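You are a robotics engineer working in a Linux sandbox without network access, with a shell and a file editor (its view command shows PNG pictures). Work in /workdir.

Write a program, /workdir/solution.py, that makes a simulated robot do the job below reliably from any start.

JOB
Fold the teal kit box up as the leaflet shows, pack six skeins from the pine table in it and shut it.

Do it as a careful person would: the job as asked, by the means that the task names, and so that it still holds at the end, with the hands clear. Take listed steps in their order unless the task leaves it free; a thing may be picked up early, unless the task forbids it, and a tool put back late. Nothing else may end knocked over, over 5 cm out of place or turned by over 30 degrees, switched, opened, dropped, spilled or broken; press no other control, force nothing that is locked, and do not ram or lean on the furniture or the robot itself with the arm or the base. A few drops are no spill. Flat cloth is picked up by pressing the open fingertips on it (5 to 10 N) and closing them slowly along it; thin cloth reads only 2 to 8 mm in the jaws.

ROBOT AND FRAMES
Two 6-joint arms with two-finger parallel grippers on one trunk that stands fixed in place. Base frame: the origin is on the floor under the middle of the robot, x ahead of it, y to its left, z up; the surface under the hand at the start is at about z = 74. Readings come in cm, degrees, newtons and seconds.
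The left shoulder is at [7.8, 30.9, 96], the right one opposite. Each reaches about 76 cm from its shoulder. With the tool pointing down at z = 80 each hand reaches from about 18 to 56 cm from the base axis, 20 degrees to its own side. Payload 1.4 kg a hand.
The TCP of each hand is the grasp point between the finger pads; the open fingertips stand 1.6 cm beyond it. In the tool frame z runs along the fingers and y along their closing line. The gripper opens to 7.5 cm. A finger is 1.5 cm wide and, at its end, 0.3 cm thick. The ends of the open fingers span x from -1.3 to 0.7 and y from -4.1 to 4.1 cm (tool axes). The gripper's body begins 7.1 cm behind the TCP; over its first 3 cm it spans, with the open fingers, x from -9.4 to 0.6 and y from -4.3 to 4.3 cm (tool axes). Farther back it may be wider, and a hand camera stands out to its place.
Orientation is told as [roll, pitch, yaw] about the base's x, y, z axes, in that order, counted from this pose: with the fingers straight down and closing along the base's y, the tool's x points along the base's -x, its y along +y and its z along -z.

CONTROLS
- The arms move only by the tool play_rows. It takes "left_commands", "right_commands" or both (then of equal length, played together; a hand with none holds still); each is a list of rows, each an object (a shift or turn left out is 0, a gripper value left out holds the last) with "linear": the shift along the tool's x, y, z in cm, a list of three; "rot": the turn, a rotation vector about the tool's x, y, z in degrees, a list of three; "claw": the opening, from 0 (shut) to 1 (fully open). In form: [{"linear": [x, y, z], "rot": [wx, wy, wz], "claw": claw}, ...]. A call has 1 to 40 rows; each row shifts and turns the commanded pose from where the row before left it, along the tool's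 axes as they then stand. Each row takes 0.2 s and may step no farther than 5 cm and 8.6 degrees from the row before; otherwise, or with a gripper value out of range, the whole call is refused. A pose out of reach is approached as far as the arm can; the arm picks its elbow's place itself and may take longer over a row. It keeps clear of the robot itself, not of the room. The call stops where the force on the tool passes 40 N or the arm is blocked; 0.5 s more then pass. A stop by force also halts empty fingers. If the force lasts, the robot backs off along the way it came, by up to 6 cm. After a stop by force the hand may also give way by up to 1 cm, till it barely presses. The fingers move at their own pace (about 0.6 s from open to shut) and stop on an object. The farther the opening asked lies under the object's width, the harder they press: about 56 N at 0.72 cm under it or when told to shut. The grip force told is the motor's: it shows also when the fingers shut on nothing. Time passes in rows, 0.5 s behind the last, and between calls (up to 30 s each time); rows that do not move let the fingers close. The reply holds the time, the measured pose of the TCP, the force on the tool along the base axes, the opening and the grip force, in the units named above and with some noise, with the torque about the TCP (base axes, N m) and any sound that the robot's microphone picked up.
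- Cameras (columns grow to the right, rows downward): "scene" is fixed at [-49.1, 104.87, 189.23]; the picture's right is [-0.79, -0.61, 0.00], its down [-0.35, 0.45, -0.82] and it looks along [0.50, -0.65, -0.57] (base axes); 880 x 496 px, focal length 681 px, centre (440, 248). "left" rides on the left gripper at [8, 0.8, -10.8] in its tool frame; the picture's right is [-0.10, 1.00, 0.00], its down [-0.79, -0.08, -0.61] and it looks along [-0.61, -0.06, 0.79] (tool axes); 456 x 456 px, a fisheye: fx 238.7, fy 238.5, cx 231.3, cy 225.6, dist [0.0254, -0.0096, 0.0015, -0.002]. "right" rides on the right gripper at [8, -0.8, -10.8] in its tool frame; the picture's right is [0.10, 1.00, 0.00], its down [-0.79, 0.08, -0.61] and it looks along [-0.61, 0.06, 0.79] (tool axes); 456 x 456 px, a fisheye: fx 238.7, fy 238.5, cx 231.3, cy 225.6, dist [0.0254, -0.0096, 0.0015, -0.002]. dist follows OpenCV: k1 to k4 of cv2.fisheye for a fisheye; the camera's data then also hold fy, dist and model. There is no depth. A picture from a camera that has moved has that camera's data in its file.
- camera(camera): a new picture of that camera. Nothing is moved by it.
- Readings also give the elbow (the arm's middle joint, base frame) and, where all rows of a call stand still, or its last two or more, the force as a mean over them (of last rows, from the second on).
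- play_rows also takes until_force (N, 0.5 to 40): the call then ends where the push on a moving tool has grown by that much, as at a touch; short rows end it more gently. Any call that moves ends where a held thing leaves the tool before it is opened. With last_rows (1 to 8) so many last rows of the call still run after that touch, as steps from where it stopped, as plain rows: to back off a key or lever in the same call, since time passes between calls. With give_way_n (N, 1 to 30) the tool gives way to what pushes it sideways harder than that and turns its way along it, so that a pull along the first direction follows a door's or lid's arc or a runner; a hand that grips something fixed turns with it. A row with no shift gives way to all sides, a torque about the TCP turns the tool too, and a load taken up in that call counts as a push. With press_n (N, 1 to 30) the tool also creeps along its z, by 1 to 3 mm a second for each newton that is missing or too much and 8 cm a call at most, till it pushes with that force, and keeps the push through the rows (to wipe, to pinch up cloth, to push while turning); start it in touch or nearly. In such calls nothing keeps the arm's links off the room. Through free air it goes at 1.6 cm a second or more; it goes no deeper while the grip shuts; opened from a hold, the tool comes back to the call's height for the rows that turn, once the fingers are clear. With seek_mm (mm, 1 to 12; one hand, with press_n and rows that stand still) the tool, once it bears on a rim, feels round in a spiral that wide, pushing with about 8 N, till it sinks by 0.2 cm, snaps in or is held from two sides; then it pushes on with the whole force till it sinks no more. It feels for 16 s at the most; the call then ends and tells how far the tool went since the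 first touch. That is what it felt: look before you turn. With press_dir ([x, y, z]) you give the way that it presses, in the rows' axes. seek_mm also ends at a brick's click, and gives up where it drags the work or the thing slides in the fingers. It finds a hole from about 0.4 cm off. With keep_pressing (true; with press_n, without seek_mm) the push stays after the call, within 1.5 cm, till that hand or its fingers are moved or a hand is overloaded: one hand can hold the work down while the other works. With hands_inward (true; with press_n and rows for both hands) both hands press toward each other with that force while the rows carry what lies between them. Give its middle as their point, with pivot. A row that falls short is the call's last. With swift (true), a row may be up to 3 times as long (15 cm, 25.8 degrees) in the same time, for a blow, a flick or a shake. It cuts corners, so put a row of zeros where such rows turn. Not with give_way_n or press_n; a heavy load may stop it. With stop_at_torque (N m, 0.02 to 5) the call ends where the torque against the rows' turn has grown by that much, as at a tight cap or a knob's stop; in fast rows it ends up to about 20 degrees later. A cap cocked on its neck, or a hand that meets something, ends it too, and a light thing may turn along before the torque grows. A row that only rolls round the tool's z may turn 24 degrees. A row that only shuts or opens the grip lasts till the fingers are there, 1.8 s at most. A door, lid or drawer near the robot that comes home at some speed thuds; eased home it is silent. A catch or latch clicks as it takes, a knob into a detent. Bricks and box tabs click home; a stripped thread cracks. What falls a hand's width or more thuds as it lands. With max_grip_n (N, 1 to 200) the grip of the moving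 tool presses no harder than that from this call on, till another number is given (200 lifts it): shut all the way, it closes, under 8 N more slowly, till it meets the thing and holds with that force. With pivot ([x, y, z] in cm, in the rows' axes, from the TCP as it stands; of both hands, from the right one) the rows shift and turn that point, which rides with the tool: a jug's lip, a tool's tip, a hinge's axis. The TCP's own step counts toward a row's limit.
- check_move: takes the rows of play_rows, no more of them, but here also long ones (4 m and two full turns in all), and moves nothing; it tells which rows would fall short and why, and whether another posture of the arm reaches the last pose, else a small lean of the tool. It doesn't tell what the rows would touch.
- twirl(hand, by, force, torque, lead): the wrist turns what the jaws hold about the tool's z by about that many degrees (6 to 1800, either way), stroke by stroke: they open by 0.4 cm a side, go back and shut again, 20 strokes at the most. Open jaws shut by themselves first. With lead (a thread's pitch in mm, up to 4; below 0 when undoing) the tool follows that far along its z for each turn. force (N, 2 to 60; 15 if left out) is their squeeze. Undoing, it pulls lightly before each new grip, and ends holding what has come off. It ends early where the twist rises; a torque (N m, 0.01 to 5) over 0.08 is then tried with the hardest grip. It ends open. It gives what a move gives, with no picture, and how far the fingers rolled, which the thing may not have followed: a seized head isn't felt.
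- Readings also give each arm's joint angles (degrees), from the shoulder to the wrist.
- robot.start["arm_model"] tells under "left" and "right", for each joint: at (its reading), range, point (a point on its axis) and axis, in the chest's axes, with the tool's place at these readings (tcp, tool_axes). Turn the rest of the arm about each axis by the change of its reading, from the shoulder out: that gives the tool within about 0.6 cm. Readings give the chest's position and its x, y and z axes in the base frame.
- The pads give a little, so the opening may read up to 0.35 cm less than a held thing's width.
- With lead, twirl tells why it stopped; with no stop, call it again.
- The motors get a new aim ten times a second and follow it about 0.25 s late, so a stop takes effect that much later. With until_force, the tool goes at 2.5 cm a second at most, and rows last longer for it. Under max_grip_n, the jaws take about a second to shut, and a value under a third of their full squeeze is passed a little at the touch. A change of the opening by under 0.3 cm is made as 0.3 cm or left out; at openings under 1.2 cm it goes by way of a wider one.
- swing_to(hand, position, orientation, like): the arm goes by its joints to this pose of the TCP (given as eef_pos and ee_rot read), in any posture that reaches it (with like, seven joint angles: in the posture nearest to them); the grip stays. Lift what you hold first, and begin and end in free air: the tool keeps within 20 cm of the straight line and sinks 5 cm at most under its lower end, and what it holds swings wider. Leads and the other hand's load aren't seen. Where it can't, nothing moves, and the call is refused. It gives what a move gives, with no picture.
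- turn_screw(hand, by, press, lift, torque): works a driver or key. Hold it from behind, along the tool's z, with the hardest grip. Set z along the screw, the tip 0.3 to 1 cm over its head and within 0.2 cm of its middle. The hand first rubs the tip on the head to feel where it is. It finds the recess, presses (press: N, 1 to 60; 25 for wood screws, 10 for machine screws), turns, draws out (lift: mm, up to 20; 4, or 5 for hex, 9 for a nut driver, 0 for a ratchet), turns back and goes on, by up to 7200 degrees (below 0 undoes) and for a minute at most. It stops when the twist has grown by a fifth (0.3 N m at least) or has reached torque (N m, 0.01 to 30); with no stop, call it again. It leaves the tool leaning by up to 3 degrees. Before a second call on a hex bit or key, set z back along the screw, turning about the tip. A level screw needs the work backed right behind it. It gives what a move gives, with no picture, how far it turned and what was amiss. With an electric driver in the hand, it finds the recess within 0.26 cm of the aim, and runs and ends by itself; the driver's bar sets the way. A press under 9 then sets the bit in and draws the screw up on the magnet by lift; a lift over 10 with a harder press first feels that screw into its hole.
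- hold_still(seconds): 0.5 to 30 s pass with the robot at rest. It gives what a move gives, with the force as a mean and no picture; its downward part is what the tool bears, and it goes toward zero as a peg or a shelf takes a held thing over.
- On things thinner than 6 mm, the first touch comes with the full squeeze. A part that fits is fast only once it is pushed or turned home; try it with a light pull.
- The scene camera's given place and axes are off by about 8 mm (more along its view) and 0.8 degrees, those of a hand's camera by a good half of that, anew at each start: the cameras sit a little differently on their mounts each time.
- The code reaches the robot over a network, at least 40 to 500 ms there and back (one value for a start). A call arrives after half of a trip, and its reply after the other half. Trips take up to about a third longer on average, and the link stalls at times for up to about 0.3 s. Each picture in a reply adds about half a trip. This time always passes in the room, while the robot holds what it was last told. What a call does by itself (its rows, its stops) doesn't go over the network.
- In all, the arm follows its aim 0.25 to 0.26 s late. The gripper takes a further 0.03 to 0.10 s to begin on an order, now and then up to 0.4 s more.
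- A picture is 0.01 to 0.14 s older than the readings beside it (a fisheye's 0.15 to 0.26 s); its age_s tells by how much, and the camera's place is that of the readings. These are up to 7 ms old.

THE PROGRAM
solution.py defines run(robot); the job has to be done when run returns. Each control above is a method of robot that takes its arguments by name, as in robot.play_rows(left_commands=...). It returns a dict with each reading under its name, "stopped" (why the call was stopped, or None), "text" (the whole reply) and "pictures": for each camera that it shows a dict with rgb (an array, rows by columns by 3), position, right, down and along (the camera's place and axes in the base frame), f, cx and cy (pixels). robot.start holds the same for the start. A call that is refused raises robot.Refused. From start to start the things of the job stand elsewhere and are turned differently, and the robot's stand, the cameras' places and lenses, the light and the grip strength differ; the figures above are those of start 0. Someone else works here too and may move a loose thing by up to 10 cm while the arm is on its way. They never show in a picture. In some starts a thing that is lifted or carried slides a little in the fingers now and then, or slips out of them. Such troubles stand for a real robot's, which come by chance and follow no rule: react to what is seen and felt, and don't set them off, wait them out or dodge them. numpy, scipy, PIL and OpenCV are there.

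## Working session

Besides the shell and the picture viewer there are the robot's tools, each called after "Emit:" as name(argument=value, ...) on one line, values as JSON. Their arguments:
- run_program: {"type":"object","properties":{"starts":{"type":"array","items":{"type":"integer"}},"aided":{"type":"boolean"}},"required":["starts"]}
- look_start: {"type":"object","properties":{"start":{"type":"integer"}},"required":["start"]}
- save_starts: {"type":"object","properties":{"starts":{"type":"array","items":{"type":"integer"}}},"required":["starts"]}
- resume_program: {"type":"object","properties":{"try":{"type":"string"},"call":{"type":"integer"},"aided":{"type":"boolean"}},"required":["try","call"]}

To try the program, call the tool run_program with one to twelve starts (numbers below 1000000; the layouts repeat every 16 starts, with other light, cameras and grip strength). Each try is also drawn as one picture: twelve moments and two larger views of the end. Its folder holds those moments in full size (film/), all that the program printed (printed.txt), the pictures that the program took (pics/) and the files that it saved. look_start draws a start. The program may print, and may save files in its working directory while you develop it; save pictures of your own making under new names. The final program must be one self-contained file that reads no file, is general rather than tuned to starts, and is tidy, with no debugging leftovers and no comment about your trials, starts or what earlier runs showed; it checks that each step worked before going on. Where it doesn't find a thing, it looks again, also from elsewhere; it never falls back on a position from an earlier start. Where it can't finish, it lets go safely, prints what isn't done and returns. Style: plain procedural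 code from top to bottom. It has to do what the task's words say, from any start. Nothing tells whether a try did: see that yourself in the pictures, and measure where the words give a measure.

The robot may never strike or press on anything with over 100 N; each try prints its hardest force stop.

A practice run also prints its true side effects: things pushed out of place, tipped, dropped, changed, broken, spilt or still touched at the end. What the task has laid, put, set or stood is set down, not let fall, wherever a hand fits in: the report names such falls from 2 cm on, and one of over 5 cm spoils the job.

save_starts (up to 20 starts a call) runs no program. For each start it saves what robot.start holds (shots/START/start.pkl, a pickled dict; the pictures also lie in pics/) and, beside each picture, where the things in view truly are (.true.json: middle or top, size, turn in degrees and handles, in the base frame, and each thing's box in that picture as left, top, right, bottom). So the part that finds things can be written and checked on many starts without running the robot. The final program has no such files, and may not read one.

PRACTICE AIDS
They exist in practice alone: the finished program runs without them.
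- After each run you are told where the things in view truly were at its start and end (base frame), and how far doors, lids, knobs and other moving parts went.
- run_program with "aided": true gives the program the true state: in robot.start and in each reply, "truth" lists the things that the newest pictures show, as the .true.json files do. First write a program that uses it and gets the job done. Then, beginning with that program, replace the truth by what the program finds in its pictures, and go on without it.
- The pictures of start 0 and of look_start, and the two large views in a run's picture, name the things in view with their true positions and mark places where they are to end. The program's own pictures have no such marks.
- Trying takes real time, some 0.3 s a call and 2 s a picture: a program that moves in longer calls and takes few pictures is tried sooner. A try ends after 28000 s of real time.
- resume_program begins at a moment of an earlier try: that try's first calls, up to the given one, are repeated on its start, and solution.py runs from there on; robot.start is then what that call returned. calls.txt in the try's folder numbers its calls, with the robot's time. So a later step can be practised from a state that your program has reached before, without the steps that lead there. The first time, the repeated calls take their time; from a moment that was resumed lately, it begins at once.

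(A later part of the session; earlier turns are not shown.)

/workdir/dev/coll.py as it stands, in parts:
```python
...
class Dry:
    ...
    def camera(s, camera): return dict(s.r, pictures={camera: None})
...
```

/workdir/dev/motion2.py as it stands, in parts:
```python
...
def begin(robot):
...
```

View /workdir/tmp/v.png

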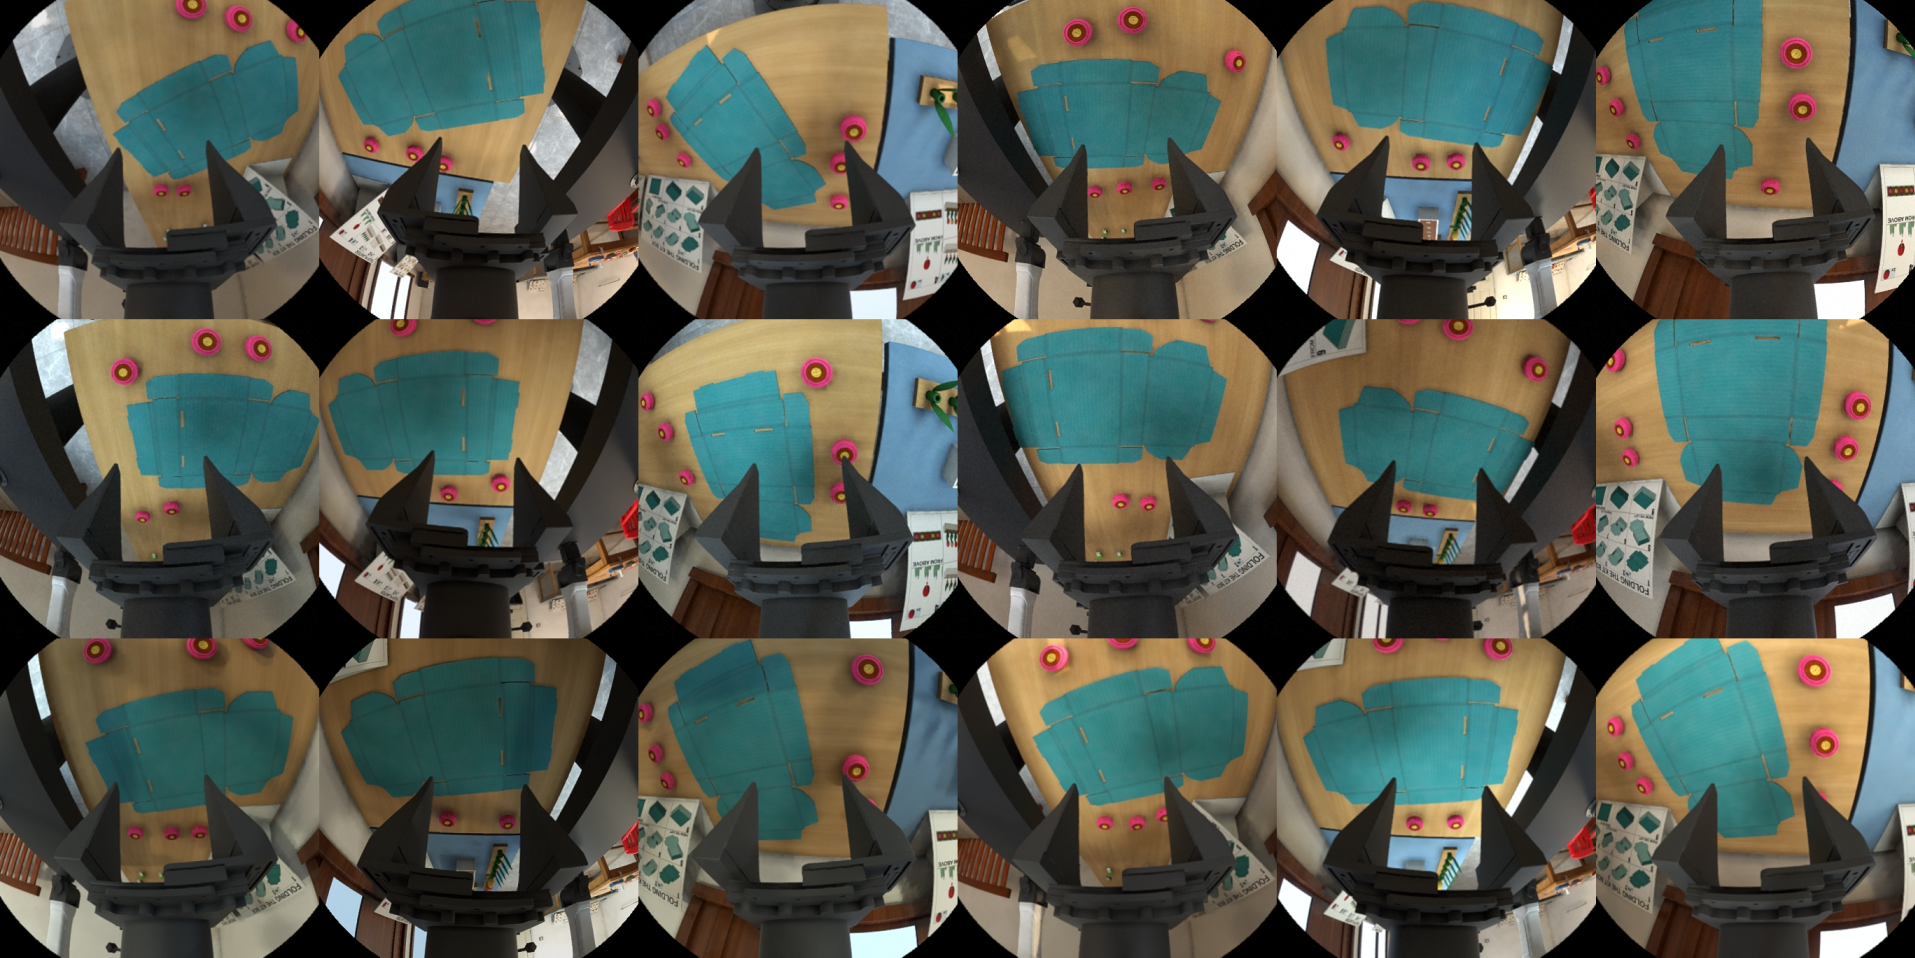

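```bash
mkdir -p /workdir/src; cd /workdir/src; cat > a_geometry.py <<'E'
"""Fold the teal kit box as its leaflet shows, pack six skeins in it and shut it.

Lengths are in cm, angles in degrees and forces in N. A hand is named by its side s: 1 is the left one, -1 the right one.
Box axes: the origin is on the table under the middle of the floor panel, x runs toward the lid and y to the left.
"""
from types import SimpleNamespace

import cv2
import numpy as np
from scipy.ndimage import map_coordinates
from scipy.optimize import least_squares
from scipy.spatial.transform import Rotation

TABLE = 74.0
HAND = {1: 'left', -1: 'right'}
X, Y, Z = np.eye(3)

S = SimpleNamespace()   # what the program knows of the robot and of the box; begin() fills it


class GiveUp(Exception):
    """The job can't go on; the text tells why."""


# ------------------------------------------------------------------ frames

def sind(a):
    return np.sin(np.radians(a))


def cosd(a):
    return np.cos(np.radians(a))


def unit(v):
    return v / np.maximum(np.linalg.norm(v, axis=-1, keepdims=True), 1e-9)


def rot(vector):
    """The matrix of a rotation vector."""
    return cv2.Rodrigues(np.radians(np.array(vector, float)))[0]


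def rotvec(R):
    return Rotation.from_matrix(R).as_rotvec(degrees=True)


def frame(R=np.eye(3), p=(0, 0, 0)):
    T = np.eye(4)
    T[:3, :3], T[:3, 3] = R, p
    return T


def nudge(v):
    """The frame of a shift v[:3] and a turn v[3:]."""
    return frame(rot(v[3:6]), v[:3])


def hinge(vector, point):
    """The frame of a turn about a point."""
    R = rot(vector)
    return frame(R, point - R @ point)


def on_table(x, y, heading=0.):
    return frame(rot(Z * heading), [x, y, TABLE])


def heading_of(T):
    return np.degrees(np.arctan2(T[1, 0], T[0, 0]))


def inv(T):
    return frame(T[:3, :3].T, -T[:3, :3].T @ T[:3, 3])


def apply(T, points):
    return np.asarray(points, float) @ T[:3, :3].T + T[:3, 3]


def blend(A, B, share):
    turn = rotvec(A[:3, :3].T @ B[:3, :3])
    return frame(A[:3, :3] @ rot(turn * share), A[:3, 3] + (B[:3, 3] - A[:3, 3]) * share)


# ------------------------------------------------------------------ arms

DOWN = np.diag([-1., 1., -1.])
TIP = frame(p=[0, 0, 1.6])          # from the TCP to the point between the fingertips
JOINTS = [0, 1, 3, 4, 5, 6]         # the readings that are real joints


def arm_model(start, s):
    model = start['arm_model'][HAND[s]]
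    chest = frame(np.array(start['chest axes']).T, start['chest position'])
    tool = frame(Rotation.from_matrix(np.array(model['tool_axes']).T).as_matrix(), model['tcp'])
    return SimpleNamespace(at=np.array(model['at'])[JOINTS], range=np.array(model['range'])[JOINTS], tool=chest @ tool,
                           point=apply(chest, np.array(model['point'])[JOINTS]),
                           axis=unit(np.array(model['axis'])[JOINTS] @ chest[:3, :3].T))


def chain(s, q):
    """The pose of the TCP at these joint angles, and a point on each joint's axis, and the axes."""
    arm, T, points, axes = S.arm[s], np.eye(4), [], []
    for axis, point, angle in zip(arm.axis, arm.point, q - arm.at):
        points.append(apply(T, point))
        axes.append(T[:3, :3] @ axis)
        T = T @ hinge(axis * angle, point)
    return T @ arm.tool, np.array(points), np.array(axes)


def joints_for(s, goal):
    """The joint angles for a pose of the TCP, and by about how many degrees that pose is out of reach."""
    def flat(v):
        return complex(v[2], v[0])

    T0, p, a = S.straight[s]
    wrist0 = np.array([p[4, 0], p[5, 1], p[5, 2]])
    wrist = apply(goal @ inv(T0), wrist0) - p[0]
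    turn = np.degrees(np.arctan2(wrist[1], wrist[0]))
    pitch, yaw, roll = Rotation.from_matrix(rot(-Z * turn) @ goal[:3, :3] @ T0[:3, :3].T).as_euler('YZX', degrees=True)
    upper, fore = flat(p[2] - p[1]), flat(p[3] - p[2])
    span = complex(wrist[2], np.hypot(*wrist[:2])) - flat(p[1] - p[0]) - flat(wrist0 - p[3]) * np.exp(1j * np.radians(pitch))
    cosine = (abs(span) ** 2 - abs(upper) ** 2 - abs(fore) ** 2) / (2 * abs(upper) * abs(fore))
    bend = np.arccos(np.clip(cosine, -1, 1)) - np.angle(fore / upper)
    lean, bend = np.degrees([np.angle(span / (upper + fore * np.exp(1j * bend))), bend])
    q = np.array([turn * a[0, 2], lean, 90 + bend, pitch - lean - bend, 90 + yaw * a[4, 2], roll * a[5, 0]])
    held = np.clip(q, *S.arm[s].range.T)
    return held, np.abs(q - held).max() + 10 * max(0, abs(span) - abs(upper) - abs(fore))


def read_pose(reply, s):
    turn = Rotation.from_euler('xyz', reply[HAND[s] + '_ee_rot'], degrees=True).as_matrix()
    return frame(turn @ DOWN, reply[HAND[s] + '_eef_pos'])

E
cat > b_card.py <<'E'

# ------------------------------------------------------------------ the card

CARD = 0.25


def panel_table():
    """For each panel: its parent, a point on its crease, the way from the crease into it, and its outline when flat."""
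    def whole(*half):
        return list(half) + [(x, -y) for x, y in half[::-1]]

    table = {'floor': (None, None, None, whole((-6.9, 9.65), (6.9, 9.65))),
             'front': ('floor', (-6.9, 0), (-1, 0), whole((-11.6, 9.65), (-6.9, 9.65))),
             'rim': ('front', (-11.6, 0), (-1, 0), whole((-12.3, 9.35), (-11.6, 9.35))),
             'inner': ('rim', (-12.3, 0), (-1, 0), whole((-16.75, 3.65), (-17, 3.8), (-17, 6.8), (-16.75, 6.95), (-16.75, 9.2), (-12.3, 9.35))),
             'back': ('floor', (6.9, 0), (1, 0), whole((6.9, 9.65), (11.6, 9.65))),
             'lid': ('back', (11.6, 0), (1, 0), whole((11.6, 9.3), (24.4, 9.3))),
             'flap': ('lid', (24.4, 0), (1, 0), whole((24.4, 8.7), (28.2, 7.6)))}
    for s in HAND:
        for name, parent, at, way, outline in (
                ('side', 'floor', (0, 9.65), (0, 1), [(-6.55, 14.35), (6.55, 14.35), (6.55, 9.65), (-6.55, 9.65)]),
                ('front ear', ('side', s), (-6.55, 0), (-1, 0), [(-12.4, 13.2), (-10.8, 14.2), (-6.55, 14.2), (-6.55, 9.95), (-12.4, 9.95)]),
                ('back ear', ('side', s), (6.55, 0), (1, 0), [(6.55, 14.2), (10.3, 14.2), (11.9, 13.2), (11.9, 9.95), (6.55, 9.95)]),
                ('wing', 'lid', (0, 9.3), (0, 1), [(12.3, 9.3), (12.3, 9.8), (13.6, 11.4), (16.4, 13.1), (22.3, 13.1), (23.8, 9.7), (23.8, 9.3)])):
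            table[name, s] = (parent, (at[0], s * at[1]), (way[0], s * way[1]), [(x, s * y) for x, y in outline][::s])
    return table


PANELS = panel_table()
INDEX = {name: k for k, name in enumerate(PANELS)}


def cell(points):
    """Row and column of points of the flat blank in BLANK."""
    return tuple(np.clip(np.rint((np.moveaxis(np.asarray(points)[..., :2], -1, 0) + 32) * 20), 0, 1279).astype(int))


def draw_blank():
    """A map of the flat blank that holds each panel's index, and -1 off the card."""
    blank = np.full((1280, 1280), -1, np.int16)
    for name, panel in PANELS.items():
        cv2.fillPoly(blank, [np.column_stack(cell(panel[3])[::-1]).astype(np.int32)], INDEX[name])
    return blank


BLANK = draw_blank()


def sample_edges():
    """Points along the panels' outlines: their panel, place, outward normal, and whether the card is cut there."""
    rows = []
    for name, panel in PANELS.items():
        outline = np.array(panel[3])
        for a, b in zip(outline, np.roll(outline, -1, 0)):
            length = np.linalg.norm(b - a)
            normal = np.array([a[1] - b[1], b[0] - a[0]]) / length
            count = int(length / .7) if length > 1 else 0
            rows += [[INDEX[name], *(a + (b - a) * (k + .7) / (count + .4)), 0, *normal, 0] for k in range(count)]
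    rows = np.array(rows)
    return SimpleNamespace(panel=rows[:, 0].astype(int), point=rows[:, 1:4], normal=rows[:, 4:7],
                           cut=BLANK[cell(rows[:, 1:4] + .12 * rows[:, 4:7])] < 0)


def sample_faces():
    """Points spread over the panels."""
    grid = np.array([(x, y, CARD / 2) for x in np.arange(-16, 28, 1.35) for y in np.linspace(-13.4, 13.4, 19)])
    grid = grid[BLANK[cell(grid)] >= 0]
    return SimpleNamespace(panel=BLANK[cell(grid)], point=grid)


EDGES, FACES = sample_edges(), sample_faces()


def panel_frames(angles):
    """For each panel the frame that takes points of the flat blank to where they are with the creases at these angles."""
    frames = [np.eye(4)]
    for name, (parent, at, way, _) in list(PANELS.items())[1:]:
        fold = hinge(np.array([way[1], -way[0], 0]) * angles.get(name, 0), np.array([*at, CARD / 2]))
        frames.append(frames[INDEX[parent]] @ fold)
    return np.array(frames)


def placed(frames, panels, points, shift=1):
    """Where points of the flat blank (or directions, with shift 0) are on the folded card."""
    return np.einsum('nij,nj->ni', frames[panels, :3, :3], points) + shift * frames[panels, :3, 3]


def carried_by(crease):
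    """The indices of the panels that turn with a crease."""
    names = [crease]
    for name, panel in PANELS.items():
        if panel[0] in names:
            names.append(name)
    return [INDEX[name] for name in names]


def card_distance(frames, eye, targets, own=None):
    """How far from the eye the rays toward the targets meet the card, apart from each target's own panel."""
    starts = np.einsum('pji,pj->pi', frames[:, :3, :3], eye - frames[:, :3, 3])
    ways = np.einsum('pji,nj->npi', frames[:, :3, :3], unit(targets - eye))
    far = (CARD / 2 - starts[:, 2]) / (ways[..., 2] + 1e-9)
    panels = np.arange(len(frames))
    hit = (far > 0) & (BLANK[cell(starts + ways * far[..., None])] == panels)
    if own is not None:
        hit &= own[:, None] != panels
    return np.where(hit, far, np.inf).min(1)

E
cat > c_vision.py <<'E'

# ------------------------------------------------------------------ pictures

def make_view(picture):
    """A picture with what the searches need of it: how teal it is, and where it shows card, wood, skeins or other things."""
    rgb = cv2.GaussianBlur(picture['rgb'].astype(np.float32), (0, 0), .6)
    red, green, blue = np.moveaxis(rgb, -1, 0)
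    level = rgb.mean(-1) + 12
    teal = (green + blue) / 2 - red
    card = (teal > .33 * level) & (np.abs(blue - green) < .45 * teal + 4)
    wood = (red - blue > .4 * level) & (green - blue > .35 * (red - blue)) & (red > .95 * green)
    other = cv2.morphologyEx((~card & ~wood).astype(np.uint8), cv2.MORPH_OPEN, cv2.getStructuringElement(cv2.MORPH_ELLIPSE, (7, 7)))
    axes = np.array([picture['right'], picture['down'], picture['along']]).T
    return SimpleNamespace(teal=teal, level=level, card=card, wood=wood, other=cv2.dilate(other, np.ones((3, 3))) > 0,
                           pink=(red - green > .6 * level) & (blue - green > .08 * level),
                           pose=frame(Rotation.from_matrix(axes).as_matrix(), picture['position']), dist=picture['dist'],
                           focal=np.array([picture['f'], picture['fy']]), centre=np.array([picture['cx'], picture['cy']]))


def distortion(view, angle):
    return 1 + sum(k * angle ** (2 * n + 2) for n, k in enumerate(view.dist))


def pixels(view, camera, points):
    """Where a camera with this frame shows the points."""
    p = apply(inv(camera), points)
    off = np.hypot(p[..., 0], p[..., 1]) + 1e-9
    angle = np.minimum(np.arctan2(off, p[..., 2]), 1.5)
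    return p[..., :2] * (angle * distortion(view, angle) / off)[..., None] * view.focal + view.centre


def rays(view, camera, uv):
    xy = (uv - view.centre) / view.focal
    angle = bent = np.linalg.norm(xy, axis=-1) + 1e-9
    for _ in range(5):
        angle = bent / distortion(view, angle)
    return np.concatenate([xy * (np.sin(angle) / bent)[..., None], np.cos(angle)[..., None]], -1) @ camera[:3, :3].T


def lookup(image, uv, order=0, outside=0):
    return map_coordinates(image, [uv[..., 1], uv[..., 0]], order=order, cval=outside)


def expected_edges(view, camera, angles, panels=None):
    """The points where a camera (in box axes) should see a teal face end, with their pixels and the way out in the picture."""
    pick = slice(None) if panels is None else np.isin(EDGES.panel, panels)
    panel, point, cut = EDGES.panel[pick], EDGES.point[pick].copy(), EDGES.cut[pick]
    frames, eye = panel_frames(angles), camera[:3, 3]
    out, up = placed(frames, panel, EDGES.normal[pick], 0), frames[panel, :3, 2]
    top = np.sum((eye - placed(frames, panel, point)) * up, 1) > CARD / 2
    point[:, 2] = CARD * top
    place = placed(frames, panel, point)
    far = np.linalg.norm(place - eye, axis=1)
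    across = unit(np.cross(np.cross(out, up), place - eye))
    across *= np.sign(np.sum(across * out, 1))[:, None]
    cut_width = np.maximum(np.sum(across * up, 1) * np.where(top, -CARD, CARD), 0)
    pixel = far / view.focal[0]
    hidden = card_distance(frames, eye, place - .1 * out, panel) < far - .3
    backed = np.isfinite(card_distance(frames, eye, place + across * (cut_width + 2.5 * pixel)[:, None], panel))
    uv = pixels(view, camera, place)
    along = unit(pixels(view, camera, place + .05 * np.cross(out, up)) - uv)
    way = np.column_stack([along[:, 1], -along[:, 0]])
    way *= np.sign(np.sum((pixels(view, camera, place + .05 * across) - uv) * way, 1))[:, None]
    use = ~hidden & (~backed | cut & (cut_width > .7 * pixel)) & np.all((uv > 4) & (uv < len(view.teal) - 5), 1)
    return SimpleNamespace(panel=panel[use], point=point[use], uv=uv[use], way=way[use], backed=backed[use])


def find_edges(view, edges, span):
    """How far out from each expected point the teal ends, within span pixels, and how clearly (0 for not at all, up to 1)."""
    steps = np.arange(-span - 3, span + 3.1, .5)
    uv = edges.uv[:, None] + edges.way[:, None] * steps[:, None]
    teal = lookup(view.teal, uv, 1)
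    fall = teal[:, 4:-8] - teal[:, 8:-4]
    clear = fall / np.maximum(teal[:, 1:-11], 12) * lookup(view.card, uv[:, 1:-11])
    clear *= ~lookup(view.other, uv[:, 12:], outside=1) & (edges.backed[:, None] | ~lookup(view.card, uv[:, 12:]))
    peak = np.pad((fall[:, 1:-1] >= fall[:, :-2]) & (fall[:, 1:-1] > fall[:, 2:]), ((0, 0), (1, 1)))
    clear = np.clip(clear * peak / np.where(edges.backed, .5, .9)[:, None], 0, 1)
    best = np.argmax(clear / (1 + (steps[6:-6] / span) ** 2), 1)
    rows = np.arange(len(best))
    before, at, after = (fall[rows, np.clip(best + k, 0, fall.shape[1] - 1)] for k in (-1, 0, 1))
    return steps[best + 6] + .25 * (before - after) / np.minimum(before - 2 * at + after, -1e-6), clear[rows, best]


def fit_card(view, camera, angles, doubt, free=(), spans=(6, 4, 2.5, 2.5)):
    """Fit the card to a picture.

    camera is the first guess of the camera in box axes, angles that of the creases, of which the free ones may change.
    doubt tells how far off the guess may be: the box by a shift and a turn, then the camera by a shift and a turn.
    """
    prior = np.r_[doubt[0], doubt[0], doubt[1], [doubt[2]] * 3, [doubt[3]] * 3, [10.] * len(free)]

    def unpack(v):
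        box = frame(rot(Z * v[2]), [v[0], v[1], 0])
        return box, inv(box) @ camera @ nudge(v[3:9]), {**angles, **{n: angles.get(n, 0) + d for n, d in zip(free, v[9:])}}

    def offsets(v):
        _, eye, creases = unpack(v)
        uv = pixels(view, eye, placed(panel_frames(creases), edges.panel, edges.point))
        return np.sum((uv - edges.uv) * edges.way, 1)

    v = np.zeros(len(prior))
    for span in spans:
        edges = expected_edges(view, *unpack(v)[1:])
        found, clear = find_edges(view, edges, span)
        slopes = np.column_stack([offsets(v + step) * 100 for step in np.eye(len(v)) / 100])
        weight, change = (clear > .35) * clear * np.where(edges.backed, .4, 1) / max(1, span / 4) ** 2, np.zeros(len(v))
        for width in span * np.array([1, .6, .4, .3, .25]):
            share = weight / (1 + ((found - slopes @ change) / width) ** 2) ** 2
            firmness = slopes.T @ (slopes * share[:, None]) + np.diag(prior ** -2.)
            change = np.linalg.solve(firmness, slopes.T @ (share * found) - v / prior ** 2)
        v = v + change
    box, eye, creases = unpack(v)
    matched = (clear > .35) & (np.abs(found - slopes @ change) < 1.2)
    seen = ~lookup(view.other, edges.uv + 3 * edges.way) & ~lookup(view.other, edges.uv - 3 * edges.way)
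    spread = np.sqrt(np.diag(np.linalg.inv(firmness)))
    return SimpleNamespace(box=box, camera=eye, angles=creases, matched=matched.sum(), share=(matched & seen).sum() / max(seen.sum(), 1),
                           spread=spread[:3], unsure=dict(zip(free, spread[9:])),
                           marks=placed(panel_frames(creases), edges.panel, edges.point)[matched & ~edges.backed],
                           uv=(edges.uv + edges.way * found[:, None])[matched & ~edges.backed], way=edges.way[matched & ~edges.backed])


def search_box(view, camera, angles, shift, turn):
    """The move of the box along the table, within these bounds, that best puts card on teal and its surroundings on wood."""
    frames, eye = panel_frames(angles), camera[:3, 3]
    inside = placed(frames, FACES.panel, FACES.point)[::2]
    grid = np.array([(x, y, 0) for x in np.arange(-24, 36, 2.) for y in np.arange(-22, 23, 2.)])
    clear = np.isinf(card_distance(frames, eye, grid))
    near = np.linalg.norm(grid[:, None, :2] - inside[:, :2], axis=2).min(1) < 5
    points, signs = np.r_[inside, grid[clear & near]], np.r_[np.ones(len(inside)), -np.ones(np.sum(clear & near))]
    evidence = view.card.astype(np.float32) - view.wood
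    best = np.zeros(3)
    for reach, step, swing, stride in ((shift, 1.5, turn, 6), (1.5, .5, 6, 2)):
        shifts = best[:2] + np.mgrid[-reach:reach + .01:step, -reach:reach + .01:step].reshape(2, -1).T
        tries = []
        for angle in best[2] + np.arange(-swing, swing + 1, stride):
            moved = (points @ rot(Z * angle).T)[None] + np.pad(shifts, ((0, 0), (0, 1)))[:, None]
            scores = lookup(evidence, pixels(view, camera, moved)) @ signs
            tries.append((scores.max(), *shifts[scores.argmax()], angle))
        best = np.array(max(tries)[1:])
    return frame(rot(Z * best[2]), [best[0], best[1], 0])


def crease_score(view, camera, angles, panels):
    """How well some panels of the card, with the creases at these angles, agree with a picture."""
    clear = find_edges(view, expected_edges(view, camera, angles, panels), 2)[1]
    pick = np.isin(FACES.panel, panels)
    faces = pixels(view, camera, placed(panel_frames(angles), FACES.panel[pick], FACES.point[pick]))
    return np.sum(clear[clear > .35]) - 2 * lookup(view.wood, faces).sum()

E
cat > t_flat.py <<'E'
import pickle,sys,time
exec(''.join(open(f'/workdir/src/{f}').read() for f in ('a_geometry.py','b_card.py','c_vision.py')))
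def draw(view,pic,camera,angles,k=2):
    im=cv2.resize(pic['rgb'],None,fx=k,fy=k,interpolation=cv2.INTER_CUBIC).copy()
    e=expected_edges(view,camera,angles); f,c=find_edges(view,e,2.5)
    for uv,b,ff,cc in zip(e.uv,e.backed,f,c):
        cv2.circle(im,tuple(np.int32((uv+.5)*k*16-8)),24,(255,0,0) if cc<.35 or abs(ff)>1.2 else (255,255,0) if b else (0,255,0),-1,cv2.LINE_AA,4)
    return im
if __name__=='__main__':
  out={}
  for k in (0,2,5,10,13,14):
    d=pickle.load(open(f'/workdir/runs/054_start{k}/shots.pkl','rb'))['shots']
    x,y,z,a,_=d[0]['tbox']; B=on_table(x,y,a); rows=[]; t=time.time()
    for i,s in enumerate(d[:28]):
        v=make_view(s['pic'])
        if i%14==0:
            B0=on_table(39,0); M=search_box(v,inv(B0)@v.pose,{},18,48); Bs=B0@M; print('search',Bs[:2,3].round(1),round(heading_of(Bs)),'true',x,y,a)
        f=fit_card(v,inv(Bs)@v.pose,{},(.01,.01,2,4),spans=(30,20,12,8,5,3,2.5,2.5))
        e=((pixels(v,f.camera,f.marks)-f.uv)*f.way).sum(1)
        rows.append(f'{f.matched}/{f.share:.2f}/{e.mean():.2f}/{e.std():.2f}')
        out[k,i]=(f,v,s)
    print(k,round(time.time()-t,1),' '.join(rows))
  pickle.dump({k:(f,SimpleNamespace(pose=v.pose,dist=v.dist,focal=v.focal,centre=v.centre),{n:x for n,x in s.items() if n!='pic'}) for k,(f,v,s) in out.items()},open('/workdir/tmp/flat.pkl','wb'))
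  cv2.imwrite('/workdir/tmp/v.png',np.hstack([draw(out[k][1],out[k][2]['pic'],out[k][0].camera,{}) for k in ((0,3),(13,18))])[:,:,::-1])
E
python3 t_flat.py
```

```text
search [44.5 -6.5] 24 true 45.6 -8.0 23.0
search [43.5 -8.5] 16 true 45.6 -8.0 23.0
0 3.5 199/0.93/-0.01/0.31 159/0.90/-0.03/0.32 181/0.91/0.01/0.23 164/0.89/0.01/0.27 120/0.94/-0.01/0.30 167/0.97/0.01/0.30 129/0.93/-0.00/0.30 154/0.92/0.00/0.33 126/0.89/-0.02/0.30 198/0.93/0.02/0.32 147/0.92/-0.00/0.35 164/0.91/0.01/0.32 111/0.83/-0.02/0.29 198/0.93/0.00/0.30 159/0.96/0.04/0.35 103/0.95/-0.03/0.33 152/0.99/-0.03/0.31 124/0.93/0.00/0.28 105/0.96/0.02/0.26 172/0.97/-0.02/0.33 153/0.96/-0.02/0.31 122/0.92/0.04/0.27 89/0.91/0.06/0.23 135/0.97/0.01/0.35 105/0.90/-0.02/0.36 117/0.97/-0.02/0.39 85/0.92/-0.01/0.31 160/0.96/0.02/0.36
search [31.5 -3.5] -6 true 32.5 -4.9 -7.0
search [33. -5.] -4 true 32.5 -4.9 -7.0
2 3.6 163/0.93/0.00/0.32 168/0.93/0.01/0.36 143/0.93/-0.01/0.29 133/0.96/-0.03/0.28 168/0.94/-0.04/0.37 155/0.95/-0.00/0.31 109/0.96/0.01/0.40 160/0.93/0.03/0.30 107/0.91/0.01/0.30 138/0.93/-0.02/0.35 164/0.89/0.05/0.33 133/0.92/0.05/0.32 99/0.84/-0.02/0.28 166/0.95/0.00/0.35 174/0.92/-0.04/0.36 124/0.93/0.06/0.28 135/0.93/0.02/0.34 95/0.92/0.02/0.31 135/0.96/-0.01/0.38 146/0.92/0.02/0.34 107/0.97/0.01/0.41 115/0.90/0.01/0.35 83/0.87/0.05/0.26 110/0.90/0.03/0.29 113/0.94/0.00/0.32 95/0.94/-0.01/0.33 84/0.90/-0.01/0.33 183/0.95/-0.04/0.39
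search [48.  -4.5] -2 true 47.1 -2.3 2.0
search [47.5  0. ] 4 true 47.1 -2.3 2.0
5 3.5 183/0.95/0.00/0.33 142/0.93/-0.04/0.36 164/0.94/-0.03/0.30 138/0.90/-0.02/0.31 100/0.93/0.01/0.25 137/1.00/-0.05/0.35 143/0.95/-0.02/0.29 149/0.94/-0.01/0.34 109/0.93/-0.04/0.29 192/0.97/-0.02/0.30 145/0.87/-0.03/0.36 155/0.86/-0.00/0.32 96/0.88/-0.06/0.36 182/0.96/0.00/0.34 187/0.96/-0.00/0.34 140/0.95/-0.03/0.35 158/0.96/-0.02/0.29 146/0.91/-0.04/0.38 104/0.95/0.02/0.26 144/0.98/-0.03/0.34 149/0.95/-0.01/0.30 145/0.95/0.01/0.32 104/0.95/-0.02/0.30 168/0.97/-0.00/0.35 122/0.95/-0.01/0.32 164/0.90/-0.01/0.38 86/0.87/-0.06/0.30 194/0.97/-0.00/0.34
search [31.5  5.5] -6 true 31.9 6.9 -5.0
search [32.5  8. ] -8 true 31.9 6.9 -5.0
10 3.6 172/0.95/0.01/0.34 124/0.95/0.04/0.32 141/0.97/-0.01/0.34 95/0.97/-0.04/0.31 141/0.95/0.06/0.34 145/0.99/-0.02/0.37 107/0.94/0.01/0.36 115/0.86/-0.00/0.34 88/0.90/0.05/0.30 123/1.00/0.03/0.36 103/0.98/0.01/0.37 94/0.95/0.03/0.35 83/0.92/0.01/0.36 169/0.92/-0.01/0.33 150/0.94/0.00/0.32 156/0.92/0.04/0.29 160/0.93/0.00/0.35 138/0.90/-0.06/0.30 151/0.93/-0.03/0.39 145/0.91/-0.01/0.36 117/0.96/0.03/0.42 155/0.90/0.01/0.27 94/0.83/-0.01/0.29 153/0.93/-0.04/0.37 151/0.97/-0.01/0.40 134/0.88/-0.01/0.37 113/0.85/-0.02/0.29 149/0.94/-0.01/0.30
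search [39.5 -4.5] 6 true 39.3 -2.9 9.0
search [40.  -1.5] 12 true 39.3 -2.9 9.0
13 3.8 179/0.96/-0.01/0.34 171/0.94/-0.01/0.35 176/0.94/-0.02/0.31 146/0.91/-0.01/0.29 126/0.98/0.02/0.32 163/0.93/-0.03/0.31 125/0.98/0.00/0.38 157/0.91/0.01/0.33 111/0.90/-0.02/0.29 174/0.96/-0.01/0.35 185/0.89/-0.00/0.39 145/0.86/-0.01/0.31 106/0.85/-0.03/0.31 176/0.95/-0.01/0.34 183/0.96/0.01/0.34 145/0.95/-0.02/0.39 185/0.97/-0.02/0.34 125/0.86/0.04/0.27 125/0.93/0.03/0.29 171/0.96/-0.02/0.35 139/0.98/0.02/0.37 174/0.95/0.03/0.31 106/0.95/-0.02/0.31 145/0.91/-0.00/0.38 135/0.98/-0.01/0.35 125/0.89/-0.03/0.31 90/0.88/-0.05/0.31 180/0.94/-0.00/0.30
search [38. -1.] 10 true 37.6 -0.9 9.0
search [39.5  2.5] 10 true 37.6 -0.9 9.0
14 3.6 186/0.94/-0.03/0.36 145/0.93/-0.02/0.37 175/0.95/-0.02/0.34 139/0.87/-0.02/0.32 131/1.00/0.01/0.36 175/0.96/-0.01/0.35 125/1.00/0.01/0.39 156/0.92/-0.00/0.38 104/0.90/-0.02/0.30 147/0.91/-0.01/0.31 134/0.85/0.01/0.35 146/0.93/0.01/0.38 91/0.87/-0.03/0.29 186/0.94/0.00/0.36 177/0.95/0.00/0.32 186/0.96/-0.03/0.41 183/0.97/-0.01/0.33 134/0.85/0.03/0.30 127/0.94/-0.01/0.34 169/0.95/-0.03/0.38 132/1.00/0.00/0.38 174/0.96/0.02/0.30 112/0.92/0.01/0.29 159/0.93/-0.03/0.39 161/0.96/0.02/0.42 144/0.89/0.01/0.35 92/0.84/-0.04/0.35 177/0.95/0.00/0.31
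```

```bash
cd /workdir; ls; ls src dev runs | head -150
```

```text
__pycache__
dev
pics
runs
shots
solution.py
src
start0
tmp
dev:
base.py
calfit.py
coll.py
dry.py
e0.py
e1.py
e10.py
e11.py
e12.py
e2.py
e3.py
e4.py
e5.py
e6.py
e7.py
e8.py
e9.py
f1.py
f2.py
f3.py
f4.py
f5.py
f6.py
fitflat.py
geo.py
kfit.py
last.sh
log.txt
mk.sh
model.py
motion0.py
motion1.py
motion2.py
plan.py
prof.py
shots.pkl
state_front.pkl
state_half.pkl
state_rolled.pkl
tips.py
v.sh
view.py

runs:
002_start7
003_start7
004_start7
005_start7
006_start7
007_start7
008_start7
009_start7
010_start7
011_start7
012_start7
013_start7
014_start7
015_start7
016_start7
017_start7
018_start7
019_start7
020_start7
021_start7
022_start7
023_start7
024_start7
025_start7
026_start7
027_start7
028_start7
029_start7
030_start7
031_start7
032_start7
033_start7
034_start7
035_start7
036_start7
037_start7
038_start7
039_start7
040_start7
041_start7
042_start7
043_start7
044_start7
045_start7
046_start7
047_start7
048_start7
049_start7
050_start7
051_start7
052_start7
053_start7
054_start0
054_start10
054_start13
054_start14
054_start2
054_start5

src:
a_geometry.py
b_card.py
c_vision.py
t_flat.py
```

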